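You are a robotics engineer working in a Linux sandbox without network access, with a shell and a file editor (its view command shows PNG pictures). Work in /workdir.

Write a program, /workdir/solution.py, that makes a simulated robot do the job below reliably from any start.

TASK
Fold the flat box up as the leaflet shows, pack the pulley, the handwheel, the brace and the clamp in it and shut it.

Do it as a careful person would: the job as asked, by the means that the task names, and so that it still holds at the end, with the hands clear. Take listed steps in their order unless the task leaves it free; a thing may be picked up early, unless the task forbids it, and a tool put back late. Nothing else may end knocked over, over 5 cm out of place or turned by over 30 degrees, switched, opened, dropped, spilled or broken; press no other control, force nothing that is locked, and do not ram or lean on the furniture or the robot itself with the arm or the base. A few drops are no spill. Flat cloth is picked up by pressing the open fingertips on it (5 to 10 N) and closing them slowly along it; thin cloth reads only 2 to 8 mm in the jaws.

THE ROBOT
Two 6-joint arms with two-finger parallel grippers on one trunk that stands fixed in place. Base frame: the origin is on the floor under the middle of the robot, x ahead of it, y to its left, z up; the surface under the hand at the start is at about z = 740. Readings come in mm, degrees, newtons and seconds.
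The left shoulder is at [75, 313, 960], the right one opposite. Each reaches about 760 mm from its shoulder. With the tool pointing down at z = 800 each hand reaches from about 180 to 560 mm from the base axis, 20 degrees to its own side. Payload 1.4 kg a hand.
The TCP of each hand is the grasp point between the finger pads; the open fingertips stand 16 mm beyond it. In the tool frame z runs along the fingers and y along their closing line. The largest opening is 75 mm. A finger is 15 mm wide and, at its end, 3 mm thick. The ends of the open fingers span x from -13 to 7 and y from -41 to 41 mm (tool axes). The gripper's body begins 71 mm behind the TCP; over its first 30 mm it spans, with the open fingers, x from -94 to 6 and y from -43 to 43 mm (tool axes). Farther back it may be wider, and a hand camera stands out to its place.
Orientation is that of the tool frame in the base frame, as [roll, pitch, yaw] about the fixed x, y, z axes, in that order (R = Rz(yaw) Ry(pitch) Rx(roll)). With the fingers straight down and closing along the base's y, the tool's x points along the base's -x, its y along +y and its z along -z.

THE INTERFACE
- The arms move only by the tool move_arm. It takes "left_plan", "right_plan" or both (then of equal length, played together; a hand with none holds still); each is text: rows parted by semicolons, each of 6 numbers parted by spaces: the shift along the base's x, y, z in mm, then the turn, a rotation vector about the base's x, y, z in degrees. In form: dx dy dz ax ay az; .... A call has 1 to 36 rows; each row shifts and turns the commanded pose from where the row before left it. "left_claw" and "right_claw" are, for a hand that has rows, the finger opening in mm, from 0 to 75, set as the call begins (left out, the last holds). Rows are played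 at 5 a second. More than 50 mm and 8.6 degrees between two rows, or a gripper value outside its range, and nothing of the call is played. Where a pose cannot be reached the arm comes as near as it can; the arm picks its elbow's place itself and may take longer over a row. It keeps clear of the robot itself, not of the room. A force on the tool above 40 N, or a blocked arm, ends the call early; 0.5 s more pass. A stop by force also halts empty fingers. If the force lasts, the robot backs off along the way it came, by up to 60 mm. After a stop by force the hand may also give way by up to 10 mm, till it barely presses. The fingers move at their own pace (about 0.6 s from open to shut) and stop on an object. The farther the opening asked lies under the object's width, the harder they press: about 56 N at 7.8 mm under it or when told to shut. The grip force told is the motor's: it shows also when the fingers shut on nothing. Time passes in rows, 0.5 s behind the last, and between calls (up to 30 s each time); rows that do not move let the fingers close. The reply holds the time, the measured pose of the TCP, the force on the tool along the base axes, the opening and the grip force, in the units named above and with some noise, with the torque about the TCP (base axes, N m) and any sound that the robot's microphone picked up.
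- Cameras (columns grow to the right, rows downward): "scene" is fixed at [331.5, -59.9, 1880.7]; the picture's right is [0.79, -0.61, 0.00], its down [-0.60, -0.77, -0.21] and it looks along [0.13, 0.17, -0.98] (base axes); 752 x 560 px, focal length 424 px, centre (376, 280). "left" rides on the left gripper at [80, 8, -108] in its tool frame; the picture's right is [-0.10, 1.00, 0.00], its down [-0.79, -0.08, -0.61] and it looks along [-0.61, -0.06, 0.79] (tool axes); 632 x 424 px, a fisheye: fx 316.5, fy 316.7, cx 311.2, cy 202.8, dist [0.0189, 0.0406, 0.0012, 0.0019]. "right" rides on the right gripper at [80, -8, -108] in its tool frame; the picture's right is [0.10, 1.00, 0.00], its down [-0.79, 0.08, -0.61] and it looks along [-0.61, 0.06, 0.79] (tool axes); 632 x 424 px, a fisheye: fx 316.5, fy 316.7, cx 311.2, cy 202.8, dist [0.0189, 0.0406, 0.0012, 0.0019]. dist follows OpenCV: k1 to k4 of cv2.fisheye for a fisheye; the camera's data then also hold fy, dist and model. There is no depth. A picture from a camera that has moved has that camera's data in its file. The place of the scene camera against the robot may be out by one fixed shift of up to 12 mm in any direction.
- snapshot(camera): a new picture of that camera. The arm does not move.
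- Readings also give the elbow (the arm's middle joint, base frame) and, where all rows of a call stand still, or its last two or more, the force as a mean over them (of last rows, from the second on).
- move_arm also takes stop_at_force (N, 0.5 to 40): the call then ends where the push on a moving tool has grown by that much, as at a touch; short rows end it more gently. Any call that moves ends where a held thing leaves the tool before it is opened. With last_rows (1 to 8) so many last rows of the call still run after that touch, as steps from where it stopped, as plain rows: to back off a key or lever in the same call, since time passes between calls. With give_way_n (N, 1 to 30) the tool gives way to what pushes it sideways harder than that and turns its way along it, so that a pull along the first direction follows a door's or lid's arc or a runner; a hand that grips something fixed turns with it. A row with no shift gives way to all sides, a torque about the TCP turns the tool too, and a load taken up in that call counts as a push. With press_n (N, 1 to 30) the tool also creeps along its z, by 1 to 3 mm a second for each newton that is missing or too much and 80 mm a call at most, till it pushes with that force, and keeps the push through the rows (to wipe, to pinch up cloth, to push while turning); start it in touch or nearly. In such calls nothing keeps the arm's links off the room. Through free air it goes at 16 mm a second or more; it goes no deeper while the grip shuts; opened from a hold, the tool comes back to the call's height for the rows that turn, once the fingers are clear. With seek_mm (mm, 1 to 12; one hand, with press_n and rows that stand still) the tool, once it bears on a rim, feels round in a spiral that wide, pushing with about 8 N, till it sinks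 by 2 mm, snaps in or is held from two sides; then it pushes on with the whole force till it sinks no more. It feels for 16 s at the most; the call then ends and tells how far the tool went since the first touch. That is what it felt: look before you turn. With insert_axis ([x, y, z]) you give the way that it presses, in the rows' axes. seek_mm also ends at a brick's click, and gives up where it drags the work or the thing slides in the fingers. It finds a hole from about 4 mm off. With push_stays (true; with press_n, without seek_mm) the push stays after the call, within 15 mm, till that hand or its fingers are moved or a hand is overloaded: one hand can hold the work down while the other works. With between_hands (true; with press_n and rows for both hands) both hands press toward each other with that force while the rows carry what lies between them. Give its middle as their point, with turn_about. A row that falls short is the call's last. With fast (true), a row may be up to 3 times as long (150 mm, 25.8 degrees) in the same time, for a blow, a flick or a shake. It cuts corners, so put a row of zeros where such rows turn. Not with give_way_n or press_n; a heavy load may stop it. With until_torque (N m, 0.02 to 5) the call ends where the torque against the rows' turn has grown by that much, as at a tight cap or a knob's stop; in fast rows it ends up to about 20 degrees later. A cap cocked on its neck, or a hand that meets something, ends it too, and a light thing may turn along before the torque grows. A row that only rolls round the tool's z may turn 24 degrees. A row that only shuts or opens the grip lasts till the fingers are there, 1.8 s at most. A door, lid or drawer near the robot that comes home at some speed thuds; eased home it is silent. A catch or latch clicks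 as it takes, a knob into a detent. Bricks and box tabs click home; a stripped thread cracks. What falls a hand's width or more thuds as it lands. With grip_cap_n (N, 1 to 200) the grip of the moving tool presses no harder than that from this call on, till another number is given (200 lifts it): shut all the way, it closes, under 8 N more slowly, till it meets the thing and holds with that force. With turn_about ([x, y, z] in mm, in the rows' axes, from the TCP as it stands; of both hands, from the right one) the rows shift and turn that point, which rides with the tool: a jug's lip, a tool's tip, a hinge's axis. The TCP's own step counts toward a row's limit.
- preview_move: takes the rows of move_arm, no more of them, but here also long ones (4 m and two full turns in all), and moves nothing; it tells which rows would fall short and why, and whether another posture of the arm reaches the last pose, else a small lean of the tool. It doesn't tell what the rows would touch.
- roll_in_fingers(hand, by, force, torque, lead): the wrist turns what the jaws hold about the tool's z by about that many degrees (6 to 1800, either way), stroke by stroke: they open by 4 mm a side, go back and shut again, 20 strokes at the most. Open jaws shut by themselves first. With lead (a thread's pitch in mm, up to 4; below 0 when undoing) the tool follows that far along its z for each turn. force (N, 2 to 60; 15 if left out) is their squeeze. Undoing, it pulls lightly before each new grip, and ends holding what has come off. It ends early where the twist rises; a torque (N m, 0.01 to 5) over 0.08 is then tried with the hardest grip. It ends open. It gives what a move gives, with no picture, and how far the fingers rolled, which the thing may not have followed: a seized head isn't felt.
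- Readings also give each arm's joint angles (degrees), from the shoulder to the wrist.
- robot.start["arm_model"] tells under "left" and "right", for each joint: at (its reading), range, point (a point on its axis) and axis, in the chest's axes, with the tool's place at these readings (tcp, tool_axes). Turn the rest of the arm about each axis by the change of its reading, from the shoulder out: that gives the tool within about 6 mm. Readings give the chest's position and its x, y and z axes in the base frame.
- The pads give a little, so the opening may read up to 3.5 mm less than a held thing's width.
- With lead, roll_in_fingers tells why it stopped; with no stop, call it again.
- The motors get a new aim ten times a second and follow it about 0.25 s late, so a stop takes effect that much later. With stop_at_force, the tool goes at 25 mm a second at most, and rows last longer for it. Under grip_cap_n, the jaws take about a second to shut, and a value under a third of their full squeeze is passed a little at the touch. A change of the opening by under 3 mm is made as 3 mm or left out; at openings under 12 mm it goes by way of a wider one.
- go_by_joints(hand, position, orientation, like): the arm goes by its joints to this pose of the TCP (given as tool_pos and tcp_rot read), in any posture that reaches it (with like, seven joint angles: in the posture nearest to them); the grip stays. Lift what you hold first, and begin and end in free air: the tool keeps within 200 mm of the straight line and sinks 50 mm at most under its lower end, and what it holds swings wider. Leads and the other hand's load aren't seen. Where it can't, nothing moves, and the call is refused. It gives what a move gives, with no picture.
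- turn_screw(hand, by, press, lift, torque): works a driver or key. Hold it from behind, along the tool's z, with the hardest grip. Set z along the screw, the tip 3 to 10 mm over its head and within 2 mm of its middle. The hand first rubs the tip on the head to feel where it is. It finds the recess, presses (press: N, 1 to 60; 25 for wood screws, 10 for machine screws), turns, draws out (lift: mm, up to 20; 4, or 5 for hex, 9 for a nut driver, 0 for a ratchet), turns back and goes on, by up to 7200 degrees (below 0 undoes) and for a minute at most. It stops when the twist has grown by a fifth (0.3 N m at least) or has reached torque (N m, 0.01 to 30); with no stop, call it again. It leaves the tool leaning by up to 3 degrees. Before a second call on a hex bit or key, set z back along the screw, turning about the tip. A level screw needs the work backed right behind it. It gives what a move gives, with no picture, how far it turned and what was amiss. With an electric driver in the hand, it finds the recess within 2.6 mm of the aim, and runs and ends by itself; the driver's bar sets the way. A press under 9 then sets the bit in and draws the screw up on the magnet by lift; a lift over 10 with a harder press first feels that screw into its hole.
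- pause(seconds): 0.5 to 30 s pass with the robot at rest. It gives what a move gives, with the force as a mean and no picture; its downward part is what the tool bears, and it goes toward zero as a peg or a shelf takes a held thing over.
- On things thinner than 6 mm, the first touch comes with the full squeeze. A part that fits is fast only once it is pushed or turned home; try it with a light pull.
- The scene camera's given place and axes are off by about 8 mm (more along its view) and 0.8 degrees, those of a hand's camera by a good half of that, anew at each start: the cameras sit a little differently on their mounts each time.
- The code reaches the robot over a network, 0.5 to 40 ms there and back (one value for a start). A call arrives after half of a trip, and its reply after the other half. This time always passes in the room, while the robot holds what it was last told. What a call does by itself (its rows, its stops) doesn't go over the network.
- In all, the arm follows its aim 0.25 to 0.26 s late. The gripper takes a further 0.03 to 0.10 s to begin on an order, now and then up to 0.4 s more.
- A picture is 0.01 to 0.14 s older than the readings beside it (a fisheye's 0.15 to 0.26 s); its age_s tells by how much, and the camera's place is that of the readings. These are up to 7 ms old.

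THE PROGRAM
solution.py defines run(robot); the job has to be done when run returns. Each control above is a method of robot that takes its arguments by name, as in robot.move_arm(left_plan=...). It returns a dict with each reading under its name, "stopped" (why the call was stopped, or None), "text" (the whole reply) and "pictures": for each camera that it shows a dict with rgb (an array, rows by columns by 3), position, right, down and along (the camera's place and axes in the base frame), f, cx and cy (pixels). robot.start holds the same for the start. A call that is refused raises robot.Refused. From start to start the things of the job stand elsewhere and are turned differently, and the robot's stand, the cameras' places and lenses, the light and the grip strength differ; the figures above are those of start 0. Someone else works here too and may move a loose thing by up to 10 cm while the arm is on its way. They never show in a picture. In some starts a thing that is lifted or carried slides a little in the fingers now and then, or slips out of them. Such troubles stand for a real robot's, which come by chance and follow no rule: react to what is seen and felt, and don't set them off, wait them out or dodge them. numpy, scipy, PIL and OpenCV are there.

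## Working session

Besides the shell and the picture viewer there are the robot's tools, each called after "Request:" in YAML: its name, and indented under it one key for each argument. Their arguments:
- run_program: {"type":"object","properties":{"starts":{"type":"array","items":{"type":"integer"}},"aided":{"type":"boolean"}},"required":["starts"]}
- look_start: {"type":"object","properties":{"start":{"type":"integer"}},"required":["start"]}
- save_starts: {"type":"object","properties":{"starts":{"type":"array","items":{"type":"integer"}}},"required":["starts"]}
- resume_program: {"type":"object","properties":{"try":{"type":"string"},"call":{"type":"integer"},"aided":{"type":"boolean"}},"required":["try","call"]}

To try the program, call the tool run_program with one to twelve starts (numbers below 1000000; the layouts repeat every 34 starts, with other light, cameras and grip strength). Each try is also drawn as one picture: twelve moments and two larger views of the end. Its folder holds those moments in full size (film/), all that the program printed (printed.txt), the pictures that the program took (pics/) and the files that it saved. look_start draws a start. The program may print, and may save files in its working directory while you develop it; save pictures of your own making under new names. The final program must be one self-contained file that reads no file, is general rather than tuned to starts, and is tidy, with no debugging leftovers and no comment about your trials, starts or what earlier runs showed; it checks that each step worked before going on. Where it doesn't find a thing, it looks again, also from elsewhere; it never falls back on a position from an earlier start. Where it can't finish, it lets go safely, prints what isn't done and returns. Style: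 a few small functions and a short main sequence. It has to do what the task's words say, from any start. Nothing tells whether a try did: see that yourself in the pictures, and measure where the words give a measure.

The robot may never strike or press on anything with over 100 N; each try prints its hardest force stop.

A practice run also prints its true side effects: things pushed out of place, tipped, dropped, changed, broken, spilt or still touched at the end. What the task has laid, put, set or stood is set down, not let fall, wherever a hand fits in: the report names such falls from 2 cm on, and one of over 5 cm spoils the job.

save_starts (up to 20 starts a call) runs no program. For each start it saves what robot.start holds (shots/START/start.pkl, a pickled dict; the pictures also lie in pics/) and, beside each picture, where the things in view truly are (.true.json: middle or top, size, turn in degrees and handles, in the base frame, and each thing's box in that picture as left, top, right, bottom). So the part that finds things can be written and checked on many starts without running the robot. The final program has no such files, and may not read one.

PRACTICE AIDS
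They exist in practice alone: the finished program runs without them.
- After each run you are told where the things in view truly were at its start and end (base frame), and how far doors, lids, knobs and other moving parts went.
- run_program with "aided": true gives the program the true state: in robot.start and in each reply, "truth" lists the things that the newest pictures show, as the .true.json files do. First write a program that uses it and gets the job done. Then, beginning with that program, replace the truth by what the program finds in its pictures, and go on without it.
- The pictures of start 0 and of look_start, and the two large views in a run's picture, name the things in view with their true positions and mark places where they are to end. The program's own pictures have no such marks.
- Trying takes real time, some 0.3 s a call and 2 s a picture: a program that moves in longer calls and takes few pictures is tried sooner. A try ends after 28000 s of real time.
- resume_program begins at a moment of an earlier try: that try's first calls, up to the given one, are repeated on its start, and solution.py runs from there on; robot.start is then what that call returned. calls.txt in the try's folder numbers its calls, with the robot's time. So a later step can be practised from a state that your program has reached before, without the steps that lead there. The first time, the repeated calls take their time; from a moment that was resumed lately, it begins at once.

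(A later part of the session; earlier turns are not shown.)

```bash
cd /workdir; ls; wc -l src/*.py; cat src/a_math.py src/b_box.py src/c_vision.py
```

```text
__pycache__
dev
log.txt
moves.txt
pics
runs
shots
solution.py
src
start0
view
  134 src/a_math.py
   81 src/b_box.py
  290 src/c_vision.py
  229 src/d_hands.py
   64 src/e_table.py
  244 src/f_survey.py
  148 src/g_crease.py
  206 src/h_walls.py
  171 src/i_lid.py
  146 src/j_pack.py
   80 src/k_main.py
 1793 total
"""Folds the flat box, packs the four parts and shuts it.

Box frame: origin at the middle of the box's floor on the table, +y toward the lid, z up.
Lengths are in mm, angles in degrees, forces in N.
"""
import re
from contextlib import suppress
from itertools import chain, product
from typing import NamedTuple

import cv2
import numpy as np
from scipy.ndimage import map_coordinates
from scipy.spatial.transform import Rotation

X, Y, Z = np.eye(3)
TABLE = 740.0
SIDE = {'left': 1, 'right': -1}
OTHER = {'left': 'right', 'right': 'left'}
DOWN = np.diag([-1.0, 1.0, -1.0])


class Failed(Exception):
    """A step did not give what it should."""


def need(ok, what):
    if not ok:
        raise Failed(what)


# ---------------------------------------------------------------- geometry and arm model

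def rot(axis, deg):
    x, y, z = axis
    K = np.array([[0, -z, y], [z, 0, -x], [-y, x, 0]]) / np.sqrt(x * x + y * y + z * z)
    a = np.radians(deg)
    return np.eye(3) + np.sin(a) * K + (1 - np.cos(a)) * K @ K


def turned(v):
    a = np.linalg.norm(v)
    return rot(v, a) if a > 1e-9 else np.eye(3)


def rotvec(R):
    return np.degrees(Rotation.from_matrix(R).as_rotvec())


def wrap(deg):
    return (deg + 180) % 360 - 180


def upright(yaw):
    """The tool pointing down, its fingers closing along the direction yaw + 90."""
    return rot(Z, yaw) @ DOWN


WRIST_TO_TCP = np.array([44, 0, 166.3])
LOW = np.array([-148, -88, 16, -88, 2, -118])
HIGH = np.array([173, 118, 175, 88, 178, 118])
JOINT_STIFFNESS = np.array([333, 333, 333, 15, 15, 15.0])  # N m per radian


def fk(hand, q, err=np.zeros(8)):
    """TCP pose at joint angles q; err: shift and tilt of the arm's foot, errors of its lengths."""
    m = SIDE[hand]
    R = turned([err[3], err[4], 0]) @ rot(Z, -m * q[0])
    p = np.array([60, 300.0 * m, 919]) + err[:3] + R @ [20, 0, 41]
    R = R @ rot(Y, q[1])
    p = p + R @ [0, 0, 264 + err[5]]
    R = R @ rot(Y, q[2] - 90)
    p = p + R @ [245 + err[6], 0, 60]
    R = R @ rot(Y, q[3] - 90)
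    p = p + R @ [0, 0, -74 - err[7]]
    R = R @ rot(X, m * (q[4] - 90)) @ rot(Z, m * q[5]) @ DOWN
    return p + R @ WRIST_TO_TCP, R


def ik(hand, p, R):
    """Joint angles for a TCP pose, and the margin to the nearest limit (below 0: out of reach)."""
    m = SIDE[hand]
    w = p - R @ WRIST_TO_TCP - [60, 300 * m, 960]
    a = np.arctan2(w[1], w[0])
    L = rot(Z, -np.degrees(a)) @ R
    lean, tilt = np.arcsin(np.clip(L[1, 2], -1, 1)), np.arctan2(L[0, 2], -L[2, 2])
    r, z = np.hypot(w[0], w[1]) - 20 - 74 * np.sin(tilt), w[2] + 74 * np.cos(tilt)
    upper, fore, span = 264.0, np.hypot(245, 60), np.hypot(r, z)
    c = (span ** 2 - upper ** 2 - fore ** 2) / (2 * upper * fore)
    elbow = np.arccos(np.clip(c, -1, 1))
    q2 = np.arctan2(r, z) - np.arctan2(fore * np.sin(elbow), upper + fore * np.cos(elbow))
    q3 = elbow + np.arctan2(60, 245)
    B = (rot(Y, -np.degrees(tilt)) @ rot(X, np.degrees(lean)) @ DOWN).T @ L
    q = np.degrees([-m * a, q2, q3, np.pi - tilt - q2 - q3, np.pi / 2 + m * lean,
                    -m * np.arctan2(B[1, 0], B[0, 0])])
    return q, min(np.min(q - LOW), np.min(HIGH - q), upper + fore - span)


BULK = np.array([(0, 0, 16), (-47, 0, -25), (98, 0, -105), *product((-94, 6), (-43, 43), (-66, -100))])  # of a gripper
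TRUNK_FRONT, TRUNK_TOP = 166.0, 862.0


def body_gap(hand, p, R):
    """How far the gripper is from the robot's trunk, shoulder and mast."""
    x, y, z = (p + BULK @ R.T).T
    shoulder = np.maximum(np.hypot(x - 60, y - 300 * SIDE[hand]) - 72, z - 1120)
    return min(*np.maximum(x - TRUNK_FRONT, z - TRUNK_TOP), *shoulder, *np.hypot(x, y) - 90)


def leeway(hand, p, R):
    return min(ik(hand, p, R)[1], body_gap(hand, p, R))


def kept_clear(hand, p, R):
    """A pose, moved ahead as far as it takes to pass the robot's body."""
    ahead = next((x for x in range(0, 80, 5) if body_gap(hand, p + x * X, R) > 15), 0)
    return p + ahead * X, R


def drawn_in(hand, p, R):
    """Joint angles for a pose that is moved toward the arm's foot as far as it takes to keep the elbow bent."""
    inward = np.r_[[60, 300 * SIDE[hand]] - p[:2], 0]
    nearer = (ik(hand, p + k * inward, R)[0] for k in np.arange(0, 0.25, 0.01))
    return np.clip(next((q for q in nearer if q[2] > 30), ik(hand, p, R)[0]), LOW + 3, HIGH - 3)


def jacobian(hand, q, point):
    """How a point of the tool moves with each joint, in m per radian."""
    def place(angles):
        p, R = fk(hand, angles)
        return p + R @ point
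    here = place(q)
    return np.array([place(q + 0.01 * e) - here for e in np.eye(6)]).T / np.radians(10)


# ---------------------------------------------------------------- the box as hinged panels

def mirrored(points):
    return [(-x, y) for x, y in points[::-1]]


def whole(half):
    return half + mirrored(half)


# name: parent, a point on the hinge, the way the panel lies from it, outline (all on the flat blank)
PANELS = {
    'floor': (None, None, None, whole([(96.5, -84), (96.5, 84)])),
    'front': ('floor', (0, -84), (0, -1), whole([(97.3, -132.5), (97.3, -84)])),
    'rim': ('front', (0, -132.5), (0, -1), whole([(94, -139), (94, -132.5)])),
    'inner': ('rim', (0, -139), (0, -1), whole([(37, -186), (38, -189), (68, -189), (69, -186), (91, -186), (94, -139)])),
    'back': ('floor', (0, 84), (0, 1), whole([(96.6, 84), (96.6, 132)])),
    'lid': ('back', (0, 132), (0, 1), whole([(93.5, 132), (93.5, 290)])),
    'flap': ('lid', (0, 290), (0, 1), whole([(87, 290), (75, 329.2)])),
}
for s, end, flip in ((1, 'near', list), (-1, 'far', mirrored)):
    PANELS.update({
        end + ' side': ('floor', (96.5 * s, 0), (s, 0), flip([(96.5, -81), (144.7, -81), (144.7, 81), (96.5, 81)])),
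        end + ' front ear': (end + ' side', (120 * s, -81), (0, -1),
                             flip([(100.2, -81), (100.2, -139.8), (133.2, -139.9), (143, -120), (143, -81)])),
        end + ' back ear': (end + ' side', (120 * s, 81), (0, 1),
                            flip([(100.2, 81), (142.8, 81), (142.7, 118), (133, 136.2), (100.2, 136.2)])),
        end + ' wing': ('lid', (93.5 * s, 200), (s, 0),
                        flip([(93.5, 139), (103, 141), (113, 148), (122, 163), (132, 184), (131.6, 270), (93.5, 284)])),
    })
FOLDS = list(PANELS)[1:]


def rim_samples(outline, gap=5.0):
    """Points along an outline, and the outline's direction at each."""
    points, ways = [], []
    for a, b in zip(np.array(outline, float), np.roll(outline, -1, 0)):
        length = np.linalg.norm(b - a)
        n = max(1, int(length / gap))
        points += [a + (b - a) * (k + 0.5) / n for k in range(n)]
        ways += [(b - a) / length] * n
    return np.c_[points, np.zeros(len(points))], np.c_[ways, np.zeros(len(ways))]


RIMS = {name: rim_samples(panel[3]) for name, panel in PANELS.items()}
OWNER = np.concatenate([[name] * len(RIMS[name][0]) for name in PANELS])


def carried_by(name):
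    return [name] + [c for child, panel in PANELS.items() if panel[0] == name for c in carried_by(child)]


MOVES_WITH = {name: np.isin(OWNER, carried_by(name)) for name in FOLDS}


class Box:
    """The box's place and fold angles; called with a point of the box frame, it gives that in the base frame."""

    def __init__(self, state):
        self.centre, self.yaw = np.array([state[0], state[1], TABLE]), state[2]
        self.R = rot(Z, self.yaw)
        self.fold = dict(zip(FOLDS, state[3:]))
        self.frames, self.hinges = {'floor': (self(0, 0, 1.5), self.R)}, {}
        for name in FOLDS:
            parent, point, way, _ = PANELS[name]
            origin, R = self.frames[parent]
            point, axis = np.array([*point, 0.0]), np.array([way[1], -way[0], 0.0])
            Q = rot(axis, self.fold[name])
            self.frames[name] = origin + R @ (point - Q @ point), R @ Q
            self.hinges[name] = origin + R @ point, R @ axis

    def __call__(self, x, y, z):
        return self.centre + self.R @ [x, y, z]

    def rims(self):
        """Points on all panels' rims, with the rim's direction and the panel's normal at each."""
        parts = [(origin + RIMS[name][0] @ R.T, RIMS[name][1] @ R.T, np.tile(R[:, 2], (len(RIMS[name][0]), 1)))
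                 for name, (origin, R) in self.frames.items()]
        return [np.concatenate(part) for part in zip(*parts)]


# ---------------------------------------------------------------- pictures

MOUNT = {hand: (np.array([79.8, 7.8 * m, -107.7]),
                Rotation.from_matrix([[-0.0974 * m, 0.9952, 0], [-0.787, -0.077 * m, -0.6121],
                                      [-0.6092, -0.0596 * m, 0.7908]]).as_matrix()) for hand, m in SIDE.items()}
FINGERTIP = np.array([5.8, 1.7, 16.0])  # the corner of a fingertip that tops it in the hand camera's picture


class Picture:
    """A picture with its lens, and what in it is card (+1), bare table (-1) or neither (0)."""

    def __init__(self, name, data, white=None):
        self.name, self.data = name, data
        self.place = np.array(data['position'], float)
        self.axes = Rotation.from_matrix([data['right'], data['down'], data['along']]).as_matrix()
        rgb = data['rgb'].astype(np.float32)
        self.blue = cv2.GaussianBlur(rgb[..., 2], (0, 0), 0.6)
        log = np.log(cv2.GaussianBlur(rgb, (0, 0), 0.9) + 4)
        self.light = np.exp(log.mean(2))
        orange = log[..., 1] - log[..., 2]
        burnt = (log[..., 0] > np.log(253)) & (orange > 0.6) & (orange < 1.05)
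        log[burnt, 0] = np.maximum(log[..., 0], log[..., 1] + orange)[burnt]
        colour = np.dstack([log[..., 0] - log[..., 2], log[..., 1] - (log[..., 0] + log[..., 2]) / 2])
        if white is None:
            bright = (self.light > np.percentile(self.light, 70)) & (np.abs(colour[..., 0] - 0.09) < 0.22)
            white = np.median(colour[bright], 0)
        self.white, self.colour = white, colour - white
        warm, green = self.colour[..., 0], self.colour[..., 1]
        card = (warm > 0.21) & (warm < 0.75) & (np.abs(green - 0.05) < 0.09) & (self.light > 22)
        self.kind = card.astype(np.float32) - ((warm <= 0.21) & (self.light > 62))
        if name != 'scene':
            self.kind[320:] = 0
            R = self.axes.T @ MOUNT[name][1]
            self.joints = ik(name, self.place - R @ MOUNT[name][0], R)[0]

    def pixels(self, v):
        """Pixels of points given in the camera's frame."""
        d = self.data
        if 'dist' not in d:
            return v[..., :2] / v[..., 2:] * d['f'] + [d['cx'] - 0.5, d['cy'] - 0.5]
        r = np.hypot(v[..., 0], v[..., 1]) + 1e-9
        a = np.minimum(np.arctan2(r, v[..., 2]), 1.55)
        a = a * (1 + sum(k * a ** (2 * i + 2) for i, k in enumerate(d['dist'])))
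        return v[..., :2] * (a / r)[..., None] * [d['f'], d['fy']] + [d['cx'] - 0.5, d['cy'] - 0.5]

    def read(self, image, uv):
        return map_coordinates(image, [uv[..., 1], uv[..., 0]], order=1)

    def drawn(self, outlines):
        """Mask of the panels, given the pixels of their rims."""
        mask = np.zeros(self.kind.shape, np.uint8)
        for uv in outlines:
            for name in PANELS:
                cv2.fillPoly(mask, [np.round(uv[OWNER == name] * 8).astype(np.int32)], 1, shift=3)
        return mask

    def card_edges(self, uv, outward, reach):
        """How far out from each point the nearest edge from card to table lies, and where one was found."""
        steps = np.arange(-reach.max() - 5, reach.max() + 5.5).round()
        kind = self.read(self.kind, uv[:, None] + outward[:, None] * steps[:, None])
        edge = (kind[:, :-7] > 0.5) & (kind[:, 2:-5] > 0.5) & (kind[:, 5:-2] < -0.5) & (kind[:, 7:] < -0.5)
        middle = steps[:-7] + 3.5
        cost = np.where(edge & (np.abs(middle) <= reach[:, None]), np.abs(middle), np.inf)
        found, rough = np.isfinite(cost.min(1)), middle[cost.argmin(1)]
        fine = rough[:, None] + np.arange(-4, 4.1, 0.5)
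        blue = self.read(self.blue, uv[:, None] + outward[:, None] * fine[..., None])
        rise = blue[:, 2:] - blue[:, :-2]
        rows, k = np.arange(len(uv)), rise[:, 1:-1].argmax(1) + 1
        a, b, c = rise[rows, k - 1], rise[rows, k], rise[rows, k + 1]
        shift = fine[rows, k + 1] + 0.25 * np.clip((a - c) / np.minimum(a - 2 * b + c, -1e-6), -2, 2)
        return shift, found & (b > 3)

    def fingertip(self, near):
        """The top of the dark finger that ends near a pixel, or None where its background is dark too."""
        u, v = np.round(near).astype(int) - [30, 28]
        patch = cv2.resize(self.data['rgb'][v:v + 68, u:u + 60].max(2).astype(np.float32), None, fx=4, fy=4)
        patch = cv2.GaussianBlur(patch, (0, 0), 2)
        level = (np.median(patch[:60]) + np.percentile(patch[-40:], 15)) / 2
        for _ in range(2):
            count, labels, stats, _ = cv2.connectedComponentsWithStats((patch < level).astype(np.uint8))
            if count < 2:
                return None
            finger = labels == 1 + stats[1:, 4].argmax()
            top, widths = finger.any(1).argmax(), finger.sum(1)
            if not (14 < top < 210 and widths[top + 16] < 46 and 52 < widths[top + 60] < 92):
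                return None
            middle = np.nonzero(finger[top:top + 8])[1].mean()
            level = (patch[top - 12, int(middle)] + patch[top + 20, int(middle)]) / 2
        return np.array([u + (middle + 0.5) / 4 - 0.5, v + top / 4 - 0.5])


# ---------------------------------------------------------------- what is known of box, cameras and arms

PLACE, ANGLES, SCENE = np.arange(3), np.arange(3, 3 + len(FOLDS)), np.arange(17, 23)
ARM = {'left': np.arange(23, 49), 'right': np.arange(49, 75)}  # joint offsets, foot and lengths, camera mount, play
PLAY = np.array([0.12, 0.1, 0.15, 0.3, 0.3, 0.4])
AGREES = 0.55  # the share of the box's outline that a picture has to bear out


class Belief:
    """One Kalman filter over the box's place and folds and the errors of cameras and arms."""

    def __init__(self):
        arm = np.r_[0.6, 0.8, 1, 2.5, 2, 2.5, 4, 3, 3, 0.25, 0.25, 1.5, 2, 1.5, 4, 4, 6, 0.4, 0.4, 0.4, PLAY]
        self.x = np.zeros(75)
        self.P = np.diag(np.r_[15, 15, 3, [0.3] * len(FOLDS), 10, 10, 12, 0.8, 0.8, 0.8, arm, arm] ** 2)
        self.joints, self.white, self.made, self.locked = {}, {}, (None, None), {}

    @property
    def box(self):
        if not np.array_equal(self.made[0], self.x[:17]):
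            self.made = self.x[:17].copy(), Box(self.x[:17])
        return self.made[1]

    def loosen(self, which, spread):
        self.P[which, which] += np.square(spread)

    def expect(self, folds, spread):
        """Take it that these folds now stand at about these angles."""
        for name, angle in folds.items():
            i = ANGLES[FOLDS.index(name)]
            self.P[i], self.P[:, i] = 0, 0
            self.x[i], self.P[i, i] = angle, spread ** 2

    def true_pose(self, hand, q, x=None):
        e = (self.x if x is None else x)[ARM[hand]]
        return fk(hand, q + e[:6] + e[20:], e[6:14])

    def camera(self, pic, x=None):
        """Place and axes of the camera that took a picture."""
        x = self.x if x is None else x
        if pic.name == 'scene':
            return pic.place + x[SCENE[:3]], turned(x[SCENE[3:]]) @ pic.axes
        p, R = self.true_pose(pic.name, pic.joints, x)
        e, (place, axes) = x[ARM[pic.name][14:20]], MOUNT[pic.name]
        return p + R @ (place + e[:3]), turned(e[3:]) @ axes @ R.T

    def project(self, pic, points):
        place, axes = self.camera(pic)
        return pic.pixels((points - place) @ axes.T)

    def picture(self, name, data):
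        pic = Picture(name, data, self.white.get(name))
        self.white[name] = pic.white
        if name != 'scene':
            keep = np.exp(-np.abs(pic.joints - self.joints.get(name, pic.joints)).max() / 25) * 0.95
            play, self.joints[name] = ARM[name][20:], pic.joints
            self.x[play] *= keep
            self.P[play] *= keep
            self.P[:, play] *= keep
            self.loosen(play, PLAY * np.sqrt(1 - keep ** 2))
        return pic

    def outline(self, pic, x):
        """The box's outline in a picture: pixels, outward normals, and how each point moves with the state."""
        box, (place, axes) = Box(x[:17]), self.camera(pic, x)
        points, ways, normals = box.rims()

        def seen(p):
            return pic.pixels((p - place) @ axes.T)
        faces = seen(points + 1.5 * normals), seen(points - 1.5 * normals)
        mask = pic.drawn(faces).astype(np.float32)
        along = seen(points + 0.5 * ways) - seen(points - 0.5 * ways)
        across = along[:, ::-1] * [1, -1] / (np.linalg.norm(along, axis=1)[:, None] + 1e-9)
        index, outward = np.tile(np.arange(len(points)), 2), np.r_[across, -across]
        upper = (((faces[0] - faces[1])[index] * outward).sum(1) > 0)[:, None]
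        uv = np.where(upper, faces[0][index], faces[1][index])
        free = sum(pic.read(mask, uv + k * outward) for k in (2, 4, 7)) < 0.3
        size = (632, 318) if pic.name != 'scene' else pic.kind.shape[::-1]
        free &= (uv > 6).all(1) & (uv < np.subtract(size, 6)).all(1)
        index, outward, uv = index[free], outward[free], uv[free]
        points = points[index] + np.where(upper[free], 1.5, -1.5) * normals[index]
        slope = np.stack([((seen(points + 0.1 * e) - uv) * outward).sum(1) * 10 for e in np.eye(3)], 1)
        H = np.zeros((len(uv), len(x)))
        H[:, :2] = slope[:, :2]
        H[:, 2] = np.radians((np.cross(Z, points - box.centre) * slope).sum(1))
        for i, name in zip(ANGLES, FOLDS):
            point, axis = box.hinges[name]
            H[:, i] = np.radians((np.cross(axis, points - point) * slope).sum(1)) * MOVES_WITH[name][index]
        for i in SCENE if pic.name == 'scene' else ARM[pic.name]:
            place2, axes2 = self.camera(pic, x + 0.01 * np.eye(len(x))[i])
            H[:, i] = (((points - place2) @ axes2.T @ axes + place - points) * slope).sum(1) * 100
        return uv, outward, H

    def fit(self, pic):
        """Take in a picture's outline of the box if it agrees; gives the share of the outline that does."""
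        x, known = self.x, np.linalg.inv(self.P)
        for shrink in (1, 1, 0.6, 0.35, 0.2, 0.1, 0.05, 0, 0):
            uv, outward, H = self.outline(pic, x)
            if len(uv) < 12:
                return 0.0
            reach = np.clip(3 * shrink * np.sqrt(np.einsum('ij,jk,ik->i', H, self.P, H, optimize=True)), 3.5, 70)
            shift, found = pic.card_edges(uv, outward, reach)
            if found.sum() < 12:
                return 0.0
            A, r, scale = H[found], shift[found], np.maximum(reach[found] / 6, 0.6)
            step = np.zeros(len(x))
            for k in range(4):
                weight = 1 / (1 + ((r - A @ step) / (scale * (3 if k == 0 else 1))) ** 2) / (2.5 * scale) ** 2
                information = known + (A.T * weight) @ A
                step = np.linalg.solve(information, A.T @ (weight * r) - known @ (x - self.x))
            x = x + step
        inside, outside, blue_in, blue_out = (pic.read(layer, uv + k * outward)
                                              for layer in (pic.kind, pic.blue) for k in (-3, 4))
        telling = (inside != 0) & (outside != 0) & ((inside < 0) | (outside > 0) | (blue_out > blue_in + 12))
        good = (np.abs(r - A @ step) < 1.5).sum()
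        share = good / max(telling.sum(), good, 22)
        if share > AGREES:
            self.x, self.P = x, np.linalg.inv(information)
        return share

    def fit_fingertips(self, pic, width):
        """Take in where a hand's camera sees its own fingertips; gives how many it saw."""
        mount, count = ARM[pic.name][14:20], 0
        for finger in (1, -1):
            def seen(e):
                tip = (FINGERTIP + width / 2 * Y) * [1, finger, 1]
                return pic.pixels(turned(e[3:]) @ MOUNT[pic.name][1] @ (tip - MOUNT[pic.name][0] - e[:3]))
            e = self.x[mount]
            found = pic.fingertip(seen(e))
            if found is not None:
                H = np.zeros((2, len(self.x)))
                H[:, mount] = np.array([seen(e + 0.01 * k) - seen(e) for k in np.eye(6)]).T * 100
                S, miss = H @ self.P @ H.T + np.eye(2), found - seen(e)
                if miss @ np.linalg.solve(S, miss) < 20:
                    gain = self.P @ H.T @ np.linalg.inv(S)
                    self.x, self.P, count = self.x + gain @ miss, self.P - gain @ H @ self.P, count + 1
        return count

    def from_above(self, pic, image, height=3.0):
        """A picture's layer laid out on the table: 4 mm cells, rows along x from 0, columns along y from -800."""
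        xs, ys = np.meshgrid(np.arange(0, 1000, 4.0), np.arange(-800, 600, 4.0), indexing='ij')
        uv = self.project(pic, np.dstack([xs, ys, np.full_like(xs, TABLE + height)])).astype(np.float32)
        return cv2.remap(image, uv[..., 0], uv[..., 1], cv2.INTER_LINEAR)

    def search(self, pics, turns):
        """Set the box's place to where, among these turns, its shape covers the most card in the pictures."""
        kind = np.clip(sum(self.from_above(pic, pic.kind) for pic in pics), -1, 1)
        kind, best = np.pad(kind, 90), (-np.inf,)
        for yaw in turns:
            box = Box(np.r_[self.x[:2], yaw, self.x[ANGLES]])
            points, eye = box.rims()[0], self.camera(pics[0])[0]
            points = eye + (points - eye) * (eye[2] - TABLE - 3) / (eye[2] - points[:, 2:])
            shape = np.zeros((181, 181), np.uint8)
            for name in PANELS:
                cv2.fillPoly(shape, [np.round((points - box.centre)[OWNER == name][:, 1::-1] / 4 + 90).astype(np.int32)], 1)
            pattern = 2 * shape.astype(np.float32) - cv2.dilate(shape, np.ones((9, 9), np.uint8))
            _, score, _, (j, i) = cv2.minMaxLoc(cv2.matchTemplate(kind, pattern, cv2.TM_CCORR))
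            best = max(best, (score / shape.sum(), 4 * i, 4 * j - 800, yaw))
        self.P[PLACE], self.P[:, PLACE] = 0, 0
        self.x[PLACE] = best[1:]
        self.loosen(PLACE, [20, 20, 3])
        return best[0]

    def search_fold(self, pic, name, angles):
        """Set a fold to the angle, of these, at which the box's shape agrees best with a picture."""
        def score(angle):
            x = self.x[:17].copy()
            x[ANGLES[FOLDS.index(name)]] = angle
            points, _, normals = Box(x).rims()
            mask = pic.drawn([self.project(pic, points + k * normals) for k in (1.5, -1.5)])
            return pic.kind[mask > 0].sum() - 0.5 * abs(angle - self.box.fold[name])
        self.expect({name: max(angles, key=score)}, 6)

    def match(self, pic, folds):
        """Takes in a picture, doubting ever more of what was believed; tells whether it shows the box.

        folds: the angles that some folds may have come to.
        """
        before, fits = (self.x.copy(), self.P.copy()), []
        any_fold = {name: self.box.fold[name] + np.arange(-45, 46, 5) for name in FOLDS if name not in self.locked}
        for spread, sought, doubt in ((0.5, folds, 0), (6, folds, 0.04), (None, folds, 0.08), (3, any_fold | folds, 0.2)):
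            self.x, self.P = map(np.copy, before)
            if spread:
                self.loosen(PLACE, [spread, spread, spread / 4])
            else:
                self.search([pic], self.box.yaw + np.arange(-40, 41, 2))
            for _ in range(2 if sought else 1):
                for name, angles in sought.items():
                    self.search_fold(pic, name, angles)
                share = self.fit(pic)
            fits.append((share - doubt, self.x, self.P))
            share, x, P = max(fits, key=lambda fit: fit[0])
            if share > (0.8 if spread else AGREES):
                break
        self.x, self.P = (x, P) if share > AGREES else before
        self.told = '%.2f/%s' % (share, spread)  # dev
        return share > AGREES
```

```bash
cd /workdir; cat src/d_hands.py src/e_table.py src/f_survey.py
```

```text
# ---------------------------------------------------------------- moving and looking

class Touch(NamedTuple):
    """A fingertip's place, the tool's axes and its push, in the box frame."""
    point: tuple
    R: np.ndarray
    force: tuple = (0, 0, 0)
    finger: float = 0.0  # where that tip is on the closing line
    spill: float = 0.0  # how far from it, along that line, the push acts

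    def by(self, shift):
        return self._replace(point=np.add(self.point, shift))

    def pushing(self, *force):
        return self._replace(force=force)


class Plane:
    """Touches in an upright plane through a point of the box frame; the fingers close along its way."""

    def __init__(self, origin, way, flip, lean):
        self.origin, self.way = np.array([*origin, 0.0]), np.array([*way, 0.0])
        self.R = rot(self.way, lean) @ upright(np.degrees(np.arctan2(way[1], way[0])) - 90 * flip)
        self.flip = flip

    def __call__(self, x, z, pitch, finger=0.0, force=(0, 0), spill=0.0):
        """x, finger and the force's first part count along the way; at a positive pitch the tips point that way."""
        return Touch(self.origin + x * self.way + (z - 0.5) * Z, rot(np.cross(self.way, Z), pitch) @ self.R,
                     force[0] * self.way + force[1] * Z, self.flip * finger, self.flip * spill)

    def tip(self, job, hand, finger):
        place = job.tip(hand, self.flip * finger) - self.origin
        return place @ self.way, place[2]


GIVE = 0.11  # mm per N that the fingers yield unseen by the motors
SLACK = np.array([0.25, 0.3, 0.35, 0.35, 0.35, 0.4])  # how far friction keeps each joint behind its aim


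class Job:
    """The robot, the pose last asked of each hand, and what is believed of the box."""

    def __init__(self, robot):
        self.robot, self.now, self.belief = robot, dict(robot.start), Belief()
        self.aim = {hand: self.reading(hand) for hand in SIDE}
        self.parts, self.places, self.edge, self.room, self.clicks = {}, {}, None, np.inf, 0

    @property
    def box(self):
        return self.belief.box

    def reading(self, hand):
        return (np.array(self.now[hand + '_tool_pos'], float),
                Rotation.from_euler('xyz', self.now[hand + '_tcp_rot'], degrees=True).as_matrix())

    def width(self, hand):
        return self.now[hand + '_gripper_width']

    def grip(self, hand):
        return self.now[hand + '_grip_force']

    def push(self, hand):
        return -self.box.R.T @ self.now[hand + '_contact_force']

    def tip(self, hand, finger=0.0):
        """Where a fingertip is, in the box frame."""
        p, R = self.belief.true_pose(hand, ik(hand, *self.reading(hand))[0])
        return self.box.R.T @ (p + R @ [0, finger, 16] - self.box.centre)

    def command(self, hand, touch):
        """The pose to ask for so that the soft arm ends at a touch."""
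        box, finger = self.box, np.array([0, touch.finger, 16])
        force, R = box.R @ touch.force, box.R @ touch.R
        p = box(*touch.point) + GIVE * force - R @ finger
        ask = p, R
        for _ in range(2):
            got = self.belief.true_pose(hand, ik(hand, *ask)[0])
            ask = ask[0] + p - got[0], R @ got[1].T @ ask[1]
        if not force.any():
            return ask
        q = ik(hand, *ask)[0]
        bent = fk(hand, q + np.degrees(jacobian(hand, q, finger + touch.spill * Y).T @ force / JOINT_STIFFNESS))
        return bent[0] + ask[0] - fk(hand, q)[0], bent[1]

    def margin(self, hand, touches):
        return min(leeway(hand, *self.command(hand, touch)) for touch in touches)

    def choose(self, hand, options, touches, enough=6):
        """The first of the options whose touches are well within reach, or else the nearest to that."""
        best = (-np.inf, None)
        for option in options:
            best = max(best, (self.margin(hand, touches(*option)), option), key=lambda pair: pair[0])
            if best[0] >= enough:
                break
        trace_choice(self, hand, best)  # dev
        return best[1]

    def plane(self, hand, touches):
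        """The plane along the box's middle, from front to back, leaned so that a hand reaches some touches."""
        options = [((0, 0), (0, 1), -1, lean) for lean in (0, 10, 20, 30, 40)]
        return Plane(*self.choose(hand, options, lambda *option: touches(Plane(*option))))

    def play(self, ways, step, turn, hold, **settings):
        """Takes the hands through poses; tells whether they got to the end."""
        rows, leads_to = {hand: [] for hand in ways}, []
        for k in range(max(map(len, ways.values()))):
            legs = {}
            for hand, way in ways.items():
                (p0, R0), (p, R) = self.aim[hand], way[min(k, len(way) - 1)]
                legs[hand], self.aim[hand] = np.r_[p - p0, rotvec(R @ R0.T)], (p, R)
            n = 1 + int(max(max(np.linalg.norm(d[:3]) / step, np.linalg.norm(d[3:]) / turn) for d in legs.values()))
            leads_to += [k] * n
            for hand, leg in legs.items():
                rows[hand] += [' '.join(f'{v:.3f}' for v in leg / n)] * n
        leads_to += leads_to[-1:] * hold
        for i in range(0, len(leads_to), 36):
            plans = {h + '_plan': '; '.join((rows[h] + ['0 0 0 0 0 0'] * hold)[i:i + 36]) for h in ways}
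            self.now.update(self.robot.move_arm(**plans, **settings))
            self.clicks += self.now['text'].count('click')
            trace_move(self, ways)  # dev
            stopped, wanted = self.now['stopped'], dict(self.aim)
            if stopped or 'out of reach' in self.now['text']:
                self.aim.update({h: self.reading(h) for h in (SIDE if stopped else ways)})
                slipped = re.search(r'row (\d+).*left the tool', stopped or '')
                if not slipped:
                    return False
                k = leads_to[min(i + int(slipped[1]), len(leads_to)) - 1]
                return self.play({h: ways.get(h, [])[k:] or [wanted[h]] for h in SIDE}, step, turn, hold, **settings)
        return True

    def move(self, hand, touches, claw=None, cap=200, step=10, turn=8, hold=0, other=None):
        """Takes a hand through touches, and with it the other hand through its own."""
        ways = {hand: [self.command(hand, touch) for touch in touches]}
        if other:
            ways[OTHER[hand]] = [self.command(OTHER[hand], touch) for touch in other]
        grip = {} if claw is None else {hand + '_claw': float(np.clip(claw, 0, 75)), 'grip_cap_n': cap}
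        done = self.play(ways, step, turn, hold, **grip)
        need(not self.now['stopped'], 'a hand has met something')
        return done

    def feel(self, hand, touch):
        """Sets the fingertips down lightly; tells how much higher than a touch they find what is there."""
        for z in (5, 2, -1, -4):
            self.move(hand, [touch.by((z + 3) * Z), touch.by(z * Z).pushing(0, 0, -6)], step=8)
            if self.push(hand)[2] < -8:
                break
        return (self.tip(hand, touch.finger) - 0.06 * self.push(hand) - touch.point)[2]

    def wait(self, seconds):
        self.now.update(self.robot.pause(seconds=seconds))

    def fly(self, hand, pose, claw=None, height=120):
        """Takes a hand up, by its joints across, and down to a pose in free air."""
        def rise(p, R):
            lift = max(TABLE + height - p[2], 0)
            return [drawn_in(hand, p + k * lift * Z, R) for k in ((0.5, 1) if lift else (0,))]
        grip = {} if claw is None else {hand + '_claw': claw, 'grip_cap_n': 200}
        if hand == 'right':
            height = max(height, self.box.rims()[0][:, 2].max() - TABLE + 60)
        for _ in range(2):
            up, down = rise(*self.aim[hand]), rise(*pose)[::-1]
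            across = np.linspace(up[-1], down[0], int(np.abs(down[0] - up[-1]).max() / 7) + 2)[1:-1]
            way = [*(fk(hand, q) for q in up), *(kept_clear(hand, *fk(hand, q)) for q in across),
                   *(fk(hand, q) for q in down), pose]
            if self.play({hand: way}, 48, 8.4, 1, **grip):
                q = ik(hand, *self.reading(hand))[0]
                self.aim[hand] = fk(hand, q + np.clip(ik(hand, *pose)[0] - q, -SLACK, SLACK))
                return
            need(not self.now['stopped'], f'the {hand} hand has met something')
            if np.linalg.norm(self.aim[hand][0] - pose[0]) < 20:
                return
        raise Failed(f'the {hand} hand does not get through')

    def hover(self, hand, touch, claw=None, height=120):
        self.fly(hand, self.command(hand, touch), claw, height)

    def home(self, hand, height=120):
        place = np.array([250, 500.0 * SIDE[hand], 940])
        if np.linalg.norm(self.aim[hand][0] - place) > 30:
            self.fly(hand, (place, upright(30 * SIDE[hand])), height=height)

    def picture(self, camera):
        if camera in SIDE:
            self.wait(0.5)  # a picture is older than its readings, so the arm has to be at rest
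        return self.belief.picture(camera, self.robot.snapshot(camera=camera)['pictures'][camera])

    def look(self, camera, folds=None):
        """Brings the belief up to date from a new picture, and gives that."""
        pic = self.picture(camera)
        seen = self.belief.match(pic, folds or {})
        trace_look(self, camera + ' ' + self.belief.told)  # dev
        need(seen, 'the box is not as expected')
        return pic

    def approach(self, hand, touch, claw, height=120):
        """Brings a hand to a touch in free air and makes sure from there where the box is."""
        for _ in range(3):
            self.hover(hand, touch, claw, height)
            before = self.box(*touch.point)
            self.look(hand)
            shift = np.linalg.norm(self.box(*touch.point) - before)
            need(shift < 35, 'the box has been moved')
            if shift < 12:
                return

    def spot(self, place):
        """A place on the table in the box frame."""
        return self.box.R.T @ ([*place, TABLE] - self.box.centre)

    def riding(self, touch, pose):
        """Where a touch on the box comes to when the box is brought to a pose."""
        R = rot(Z, pose[2] - self.box.yaw)
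        return Touch(self.spot(pose[:2]) + R @ touch.point, R @ touch.R)

    def heading(self, hand, spot):
        """The direction from an arm's foot to a spot, in the box frame."""
        x, y = spot - self.spot((60, 300 * SIDE[hand]))[:2]
        return np.degrees(np.arctan2(y, x))

    def view(self, hand, target, ways, height=130, lean=0):
        """A touch from which the hand's camera looks at a spot of the box frame, along one of these directions."""
        outward = rot(Z, self.heading(hand, target)) @ X

        def poses(tilt, way):
            point = [*target, height] - 90 * rot(Z, way) @ X - 2 * tilt * outward
            return [Touch(point, rot(np.cross(outward, Z), tilt) @ rot(outward, lean) @ upright(way))]
        return poses(*self.choose(hand, product((0, 10, -10, 20, 35, 50), ways), poses, 9))[0]


# ---------------------------------------------------------------- what lies on the table

PARTS = {'pulley': (1.27, 0.0), 'handwheel': (-0.86, 0.41), 'brace': (-0.58, -0.46), 'clamp': (1.23, 0.40)}
PART_TOP, TRAY_SIZE = 22.0, 170.0


def cells(points):
    """Columns and rows of base-frame points in a view from above."""
    return np.round((np.asarray(points)[..., 1::-1] + [800, 0]) / 4).astype(np.int32)


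def coloured_like(pic, part):
    """Which pixels of a picture have a part's colour, strong or pale."""
    colour = np.array(PARTS[part]) * [1, 2]
    seen = pic.colour * [1, 2]
    strength = seen @ colour / (colour @ colour)
    off = np.linalg.norm(seen - strength[..., None] * colour, axis=2)
    return ((strength > 0.5) & (off < 0.1 + 0.25 * strength) & (pic.light > 18)).astype(np.float32)


def spots_of(belief, pic, part):
    """Middles of the patches in a picture that have a part's colour and size."""
    mask = (belief.from_above(pic, coloured_like(pic, part), PART_TOP - 4) > 0.4).astype(np.uint8)
    mask = cv2.morphologyEx(mask, cv2.MORPH_CLOSE, np.ones((4, 4), np.uint8), anchor=(1, 1))
    _, _, stats, middles = cv2.connectedComponentsWithStats(mask)
    return [np.array([4 * v, 4 * u - 800]) for (u, v), (_, _, w, h, area) in zip(middles, stats)
            if area > 15 and 6 < max(w, h) < 21]


def parts_in(belief, pic):
    """The places of the four parts if a picture shows them together, else None."""
    groups = np.array(list(product(*(spots_of(belief, pic, part) for part in PARTS))))
    if len(groups):
        spread = np.linalg.norm(groups - groups.mean(1, keepdims=True), axis=2).max(1)
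        if spread.min() < 130:
            return dict(zip(PARTS, groups[spread.argmin()]))
    return None


def front_edge(belief, pics):
    """The x at which the bright table top begins."""
    light = np.hstack([belief.from_above(pic, np.where(pic.kind > 0, 0, pic.light), 0)[:, 75:275] for pic in pics])
    with np.errstate(all='ignore'):
        rise = np.where((light[6:] > 62) & (light[:-6] > 5), np.log(light[6:] / light[:-6]), np.nan)[:85]
    steep = np.array([(row > 0.2).sum() / max(np.isfinite(row).sum(), 40) for row in rise])
    return 4.0 * np.nonzero(steep >= 0.8 * min(steep.max(), 0.7))[0].max() + 4


def coloured_cells(belief, pic):
    """The cells in which a picture shows neither table nor card, but something of strong colour."""
    warm, green = pic.colour[..., 0], pic.colour[..., 1]
    odd = ((warm > 0.85) | (warm < -0.4) | (np.abs(green) > 0.25)) & (pic.light > 20)
    odd = belief.from_above(pic, odd.astype(np.float32), 10) > 0.6
    return cv2.morphologyEx(odd.astype(np.uint8), cv2.MORPH_OPEN, np.ones((3, 3), np.uint8))


def clutter_in(belief, pics, parts):
    """Cells that coloured things, the parts' tray or the robot's stand take up."""
    clutter = np.max([coloured_cells(belief, pic) for pic in pics], 0)
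    middle, _, turn = cv2.minAreaRect(cells(list(parts.values())))
    corners = cv2.boxPoints((middle, (TRAY_SIZE / 4, TRAY_SIZE / 4), turn))
    return cv2.fillPoly(cv2.circle(clutter, (200, 0), 22, 1, -1), [corners.round().astype(np.int32)], 1)


# ---------------------------------------------------------------- finding things and sliding the blank

MIDDLE = np.array([0, 70.0, 0])  # of the flat blank
PRESS, PULL = 7, 6  # the fingertips' push onto the card, and along it


def lookouts(job, hand):
    """Pictures of the table: the scene camera's, and then those of a hand's camera from several places."""
    job.home('right')
    job.home('left')
    yield job.picture('scene')
    for heading in SIDE[hand] * np.array([-20, -50, 12]):
        job.fly(hand, ([60, 300 * SIDE[hand], 1000] + 245 * rot(Z, heading) @ X, upright(heading)), 75, 220)
        yield job.picture(hand)


def find_box(job):
    """Finds the box anew, wherever it is; gives the picture that shows it."""
    for pic in lookouts(job, 'right'):
        score = job.belief.search([pic], range(0, 360, 3))
        trace(job, 'search', pic.name, round(score, 2))  # dev
        if score > (0.75 if pic.name == 'scene' else 0.4) and job.belief.match(pic, {}):
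            trace_look(job, pic.name + ' ' + job.belief.told)  # dev
            return pic
    raise Failed('the box is not to be seen')


def calibrate(job, hand, target):
    """Shows a hand's camera the box from several sides, which tells the errors of arm and camera."""
    pics = []
    for turn, lean in ((0, 0), (-65, -18), (65, 18)):
        way = job.heading(hand, target)
        job.hover(hand, job.view(hand, target, (way + turn, way + turn / 2), 150, lean), 75)
        pics.append(job.picture(hand))
        job.belief.fit_fingertips(pics[-1], job.width(hand))
        need(job.belief.fit(pics[-1]) > AGREES, 'the box is not as expected')
        trace_look(job, hand)  # dev
    return pics


def find_parts(job):
    for pic in lookouts(job, 'left'):
        parts = parts_in(job.belief, pic)
        if parts:
            return parts
    raise Failed('the parts are not to be seen')


def map_room(job, pics):
    """Adds what these pictures show to the map of how far each place is from the nearest thing."""
    clutter = clutter_in(job.belief, pics, job.parts)
    room = cv2.distanceTransform(1 - clutter, cv2.DIST_L2, 5) - cv2.distanceTransform(clutter, cv2.DIST_L2, 5)
    job.room = np.minimum(job.room, 4 * room)
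    cv2.imwrite('map.png', np.maximum(job.belief.from_above(pics[0], pics[0].data['rgb'])[..., ::-1], (job.room < 0)[..., None] * np.uint8([255, 0, 0]))[::-1, ::-1])  # dev


def survey(job):
    """Finds the box, the parts, the table's edge and whatever is in the way."""
    find_box(job)
    close_ups = calibrate(job, 'right', MIDDLE[:2])
    job.home('right')
    overviews = [job.belief.picture('scene', job.robot.start['pictures']['scene']), job.picture('scene')]
    job.belief.fit(overviews[0])
    job.edge, job.parts = front_edge(job.belief, overviews), find_parts(job)
    map_room(job, overviews + close_ups)
    trace(job, 'edge', job.edge, 'parts', np.mean(list(job.parts.values()), 0))  # dev


def calibrate_left(job):
    job.home('right')
    calibrate(job, 'left', (0, -80))


def footprint(job, extra=()):
    """Points of the box that lie low, and extra ones, in the box frame."""
    points = (job.box.rims()[0][::3] - job.box.centre) @ job.box.R
    return np.array([*points[points[:, 2] < 25, :2], *extra])


def placed(poses, points):
    """Where points of the box lie, as x + iy, for poses (x, y, yaw) of it."""
    return poses[..., :1] + 1j * poses[..., 1:2] + np.exp(1j * np.radians(poses[..., 2:])) * (points @ [1, 1j])


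def room_at(job, spots):
    return map_coordinates(job.room, [spots.real / 4, (spots.imag + 800) / 4], order=1, mode='nearest')


def crowding(job, poses, points, gap=12):
    """For poses of the box, how much nearer than a gap these points of it come to what else is there."""
    return (np.maximum(gap - room_at(job, placed(poses, points)), 0) ** 2).sum(-1)


class Place(NamedTuple):
    """Where the box is wanted, so that both arms reach what they work on."""
    x: float
    y: float
    yaw: float
    inset: float  # how far inside the table's edge it has to be
    extra: tuple = ()  # more points of the box frame that need room
    give: tuple = (0, 1, 0)  # how x, y and yaw go together where it has to keep clear of something


def free_pose(job, place):
    """The free pose that is nearest to a wanted place."""
    aside = np.arange(-240, 121, 4)
    poses = place[:3] + np.outer(aside, place.give)
    poses[:, 0] = np.maximum(poses[:, 0], job.edge + place.inset)
    return poses[(5 * crowding(job, poses, footprint(job, place.extra)) + aside ** 2 / 4).argmin()]


def pivot_for(turn):
    """The point to turn the blank about; for a small turn it is nearer to the left arm."""
    return MIDDLE if abs(turn) > 55 else -45 * Y


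def overhang(job, poses):
    """How much the blank's middle, at these poses, is too near to the table's edge or the robot."""
    return max(max(job.edge + 50, 275) - placed(poses, MIDDLE[None, :2]).real.min(), 0)


def room_to_turn(job, goal):
    """The shift that gives the blank room to turn on its way to a goal."""
    here, points = job.belief.x[PLACE], footprint(job)
    turn = wrap(goal[2] - here[2])
    turns = np.array([[*((rot(Z, here[2]) - rot(Z, here[2] + angle)) @ pivot_for(turn))[:2], angle]
                      for angle in np.linspace(0, turn, 12)])
    least_x = max(job.edge + 40, 260) + min(1.1 * abs(turn), 58)

    def cost(shift):
        poses = here + [*shift, 0] + turns
        x, y = job.box(*pivot_for(turn))[:2] + shift
        unfit = max(np.hypot(x - 60, y - 300) - 665, np.hypot(x - 60, y + 300) - 510, 0)
        rest = np.array([*(goal - poses[-1])[:2], 0])
        way = np.r_[np.linspace(here, poses[0], 5)[1:-1], poses, np.linspace(poses[-1], poses[-1] + rest, 4)[1:]]
        return (2 * crowding(job, way, points, 40).mean() + 2 * unfit ** 2 + 5 * max(least_x - x, 0) ** 2
                + 100 * overhang(job, poses) ** 2 + np.abs(shift).sum() + 200 * any(shift) + np.abs(rest).sum() / 2)
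    return min(product(range(-240, 121, 20), range(-200, 241, 40)), key=cost)


def stroke(job, ways, claw):
    """Presses the card down with the fingertips and draws it along a way, with one hand or both."""
    for hand, way in ways.items():
        (job.approach if hand == 'right' else job.hover)(hand, way[0].by(35 * Z), claw)
    poses = {}
    for hand, way in ways.items():
        job.move(hand, [way[0].by(5 * Z)])
        steps = np.diff([touch.point for touch in way], axis=0)
        pulls = PULL * steps / np.linalg.norm(steps, axis=1, keepdims=True)
        touches = [way[0]] * 5 + [touch.pushing(*pull) for touch, pull in zip(way, [pulls[0], *pulls])] + [way[-1]]
        poses[hand] = [job.command(hand, touch.by(5 * Z)) for touch in touches]
    job.play(poses, 8, 8, 0, press_n=PRESS, insert_axis=[0, 0, -1])
    trace(job, job.now['text'][:400].replace('\n', ' | ') if job.now['stopped'] else '')  # dev
    job.aim.update({hand: job.reading(hand) for hand in ways})
    job.play({hand: [(job.aim[hand][0] + 60 * Z, job.aim[hand][1])] for hand in ways}, 12, 8, 0)


def spin(job, turn):
    """Turns the blank, with the fingertips of the hands on either side of the point that it turns about."""
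    def way(hand, lean):
        half = np.sign(turn) * min(0.55 * abs(turn) + 3.5, 33)  # the fingertips slip and give a little
        arc = np.linspace(-half, half, 6) + 88 - job.box.yaw
        spots = [pivot_for(turn) + 3 * Z + 122 * SIDE[hand] * rot(Z, angle) @ X for angle in arc]
        return [Touch(spot, rot(Z, job.heading(hand, spot[:2])) @ rot(Y, -lean) @ DOWN) for spot in spots]
    job.home('right')
    stroke(job, {hand: way(*job.choose(hand, product([hand], (10, 0, 20, -12, 30, -24, 43)), way, 10)) for hand in SIDE}, 0)
    job.home('left')
    find_box(job)


def drag(job, shift):
    """Shifts the blank, with both fingertips of the right hand on its floor."""
    shift = np.array([*shift, 0.0])
    shift = job.box.R.T @ (shift + overhang(job, job.belief.x[PLACE] + shift) * X)

    def way(spot, lean, angle, flip):
        touch = Plane(spot, (rot(Z, 90 + angle) @ shift)[:2] / np.linalg.norm(shift), flip, lean)(0, 3, 0)
        return [touch.by(k * shift) for k in (0, 0.5, 1)]
    spots = (0, 35), (-55, 35), (55, 35), (0, -40), (0, 180)
    options = product(spots, (0, 15, -15, 28, -28), (0, 30, -30, 60, -60), (1, -1))
    best = job.choose('right', options, lambda *option: [t.by(z * Z) for t in way(*option) for z in (0, 110)], 12)
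    stroke(job, {'right': way(*best)}, 66)
    job.belief.x[PLACE] += job.box.R @ shift
    job.belief.loosen(PLACE, np.array([8, 8, 4]) * (1 + np.linalg.norm(shift) / 150))
    job.hover('right', job.view('right', (0, 40), range(0, 360, 45)))
    job.look('right')


def brush_back(job, place, way):
    """Brushes a cloth back along a way, if it has come off its place on the table along with the blank."""
    heading = np.degrees(np.arctan2(way[1], way[0])) - job.box.yaw
    for rounds_left in (3, 2, 1, 0):
        job.hover('right', job.view('right', job.spot(place - 110 * way)[:2], heading + np.array([0, 30, -30])), 60)
        pic = job.look('right')
        strayed = np.argwhere(coloured_cells(job.belief, pic) * (job.room > 40)) * 4 - [0, 800]
        strayed = strayed[np.linalg.norm(strayed - (place - 70 * way), axis=1) < 120]
        trace(job, 'strayed', len(strayed), len(strayed) and room_at(job, strayed @ [1, 1j]).max())  # dev
        if len(strayed) < 25 or not rounds_left:
            return map_room(job, [pic])
        start = strayed.mean(0) + way * (((strayed - strayed.mean(0)) @ way).min() - 25)
        end = start + way * (15 + room_at(job, strayed @ [1, 1j]).max())

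        def touches(lean):
            R = rot(Z, heading) @ rot(Y, -lean) @ DOWN
            return [Touch(job.spot(at) + z * Z, R) for at, z in ((start, 60), (start, 8), (end, 8), (end - 25 * way, 70))]
        path = touches(*job.choose('right', product((15, 30, 0, 45)), touches))
        job.hover('right', path[0])
        job.move('right', path[1:], step=8)
        job.belief.loosen(PLACE, [10, 10, 3])


def pull_clear(job):
    """Draws the blank straight away from anything that touches it."""
    here, points = job.belief.x[PLACE], footprint(job)
    spots = placed(here, points)
    touched = spots[room_at(job, spots) < 6]

    def cost(shift):
        return crowding(job, np.linspace(here, here + shift, 8), points, 50).mean() + 200 * overhang(job, here + shift - 15 * X)
    if len(touched):
        shift = min((rot(Z, angle) @ X * 120 for angle in range(0, 360, 10)), key=cost)[:2]
        drag(job, shift)
        brush_back(job, np.array([touched.real.mean(), touched.imag.mean()]), -shift / 120)


def slide(job, goal):
    """Slides the flat blank on the table to a pose."""
    job.home('left')
    for _ in range(16):
        miss = goal - job.belief.x[PLACE]
        trace(job, 'slide', job.belief.x[PLACE], job.box(*MIDDLE)[:2], goal, job.robot.place())  # dev
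        if abs(wrap(miss[2])) > 6:
            shift = room_to_turn(job, goal)
            if any(shift):
                drag(job, shift)
            else:
                spin(job, wrap(miss[2]))
        elif abs(miss[0]) > 12 or abs(miss[1]) > 20:
            drag(job, miss[:2])
        else:
            return
    raise Failed('the blank does not slide into place')
```

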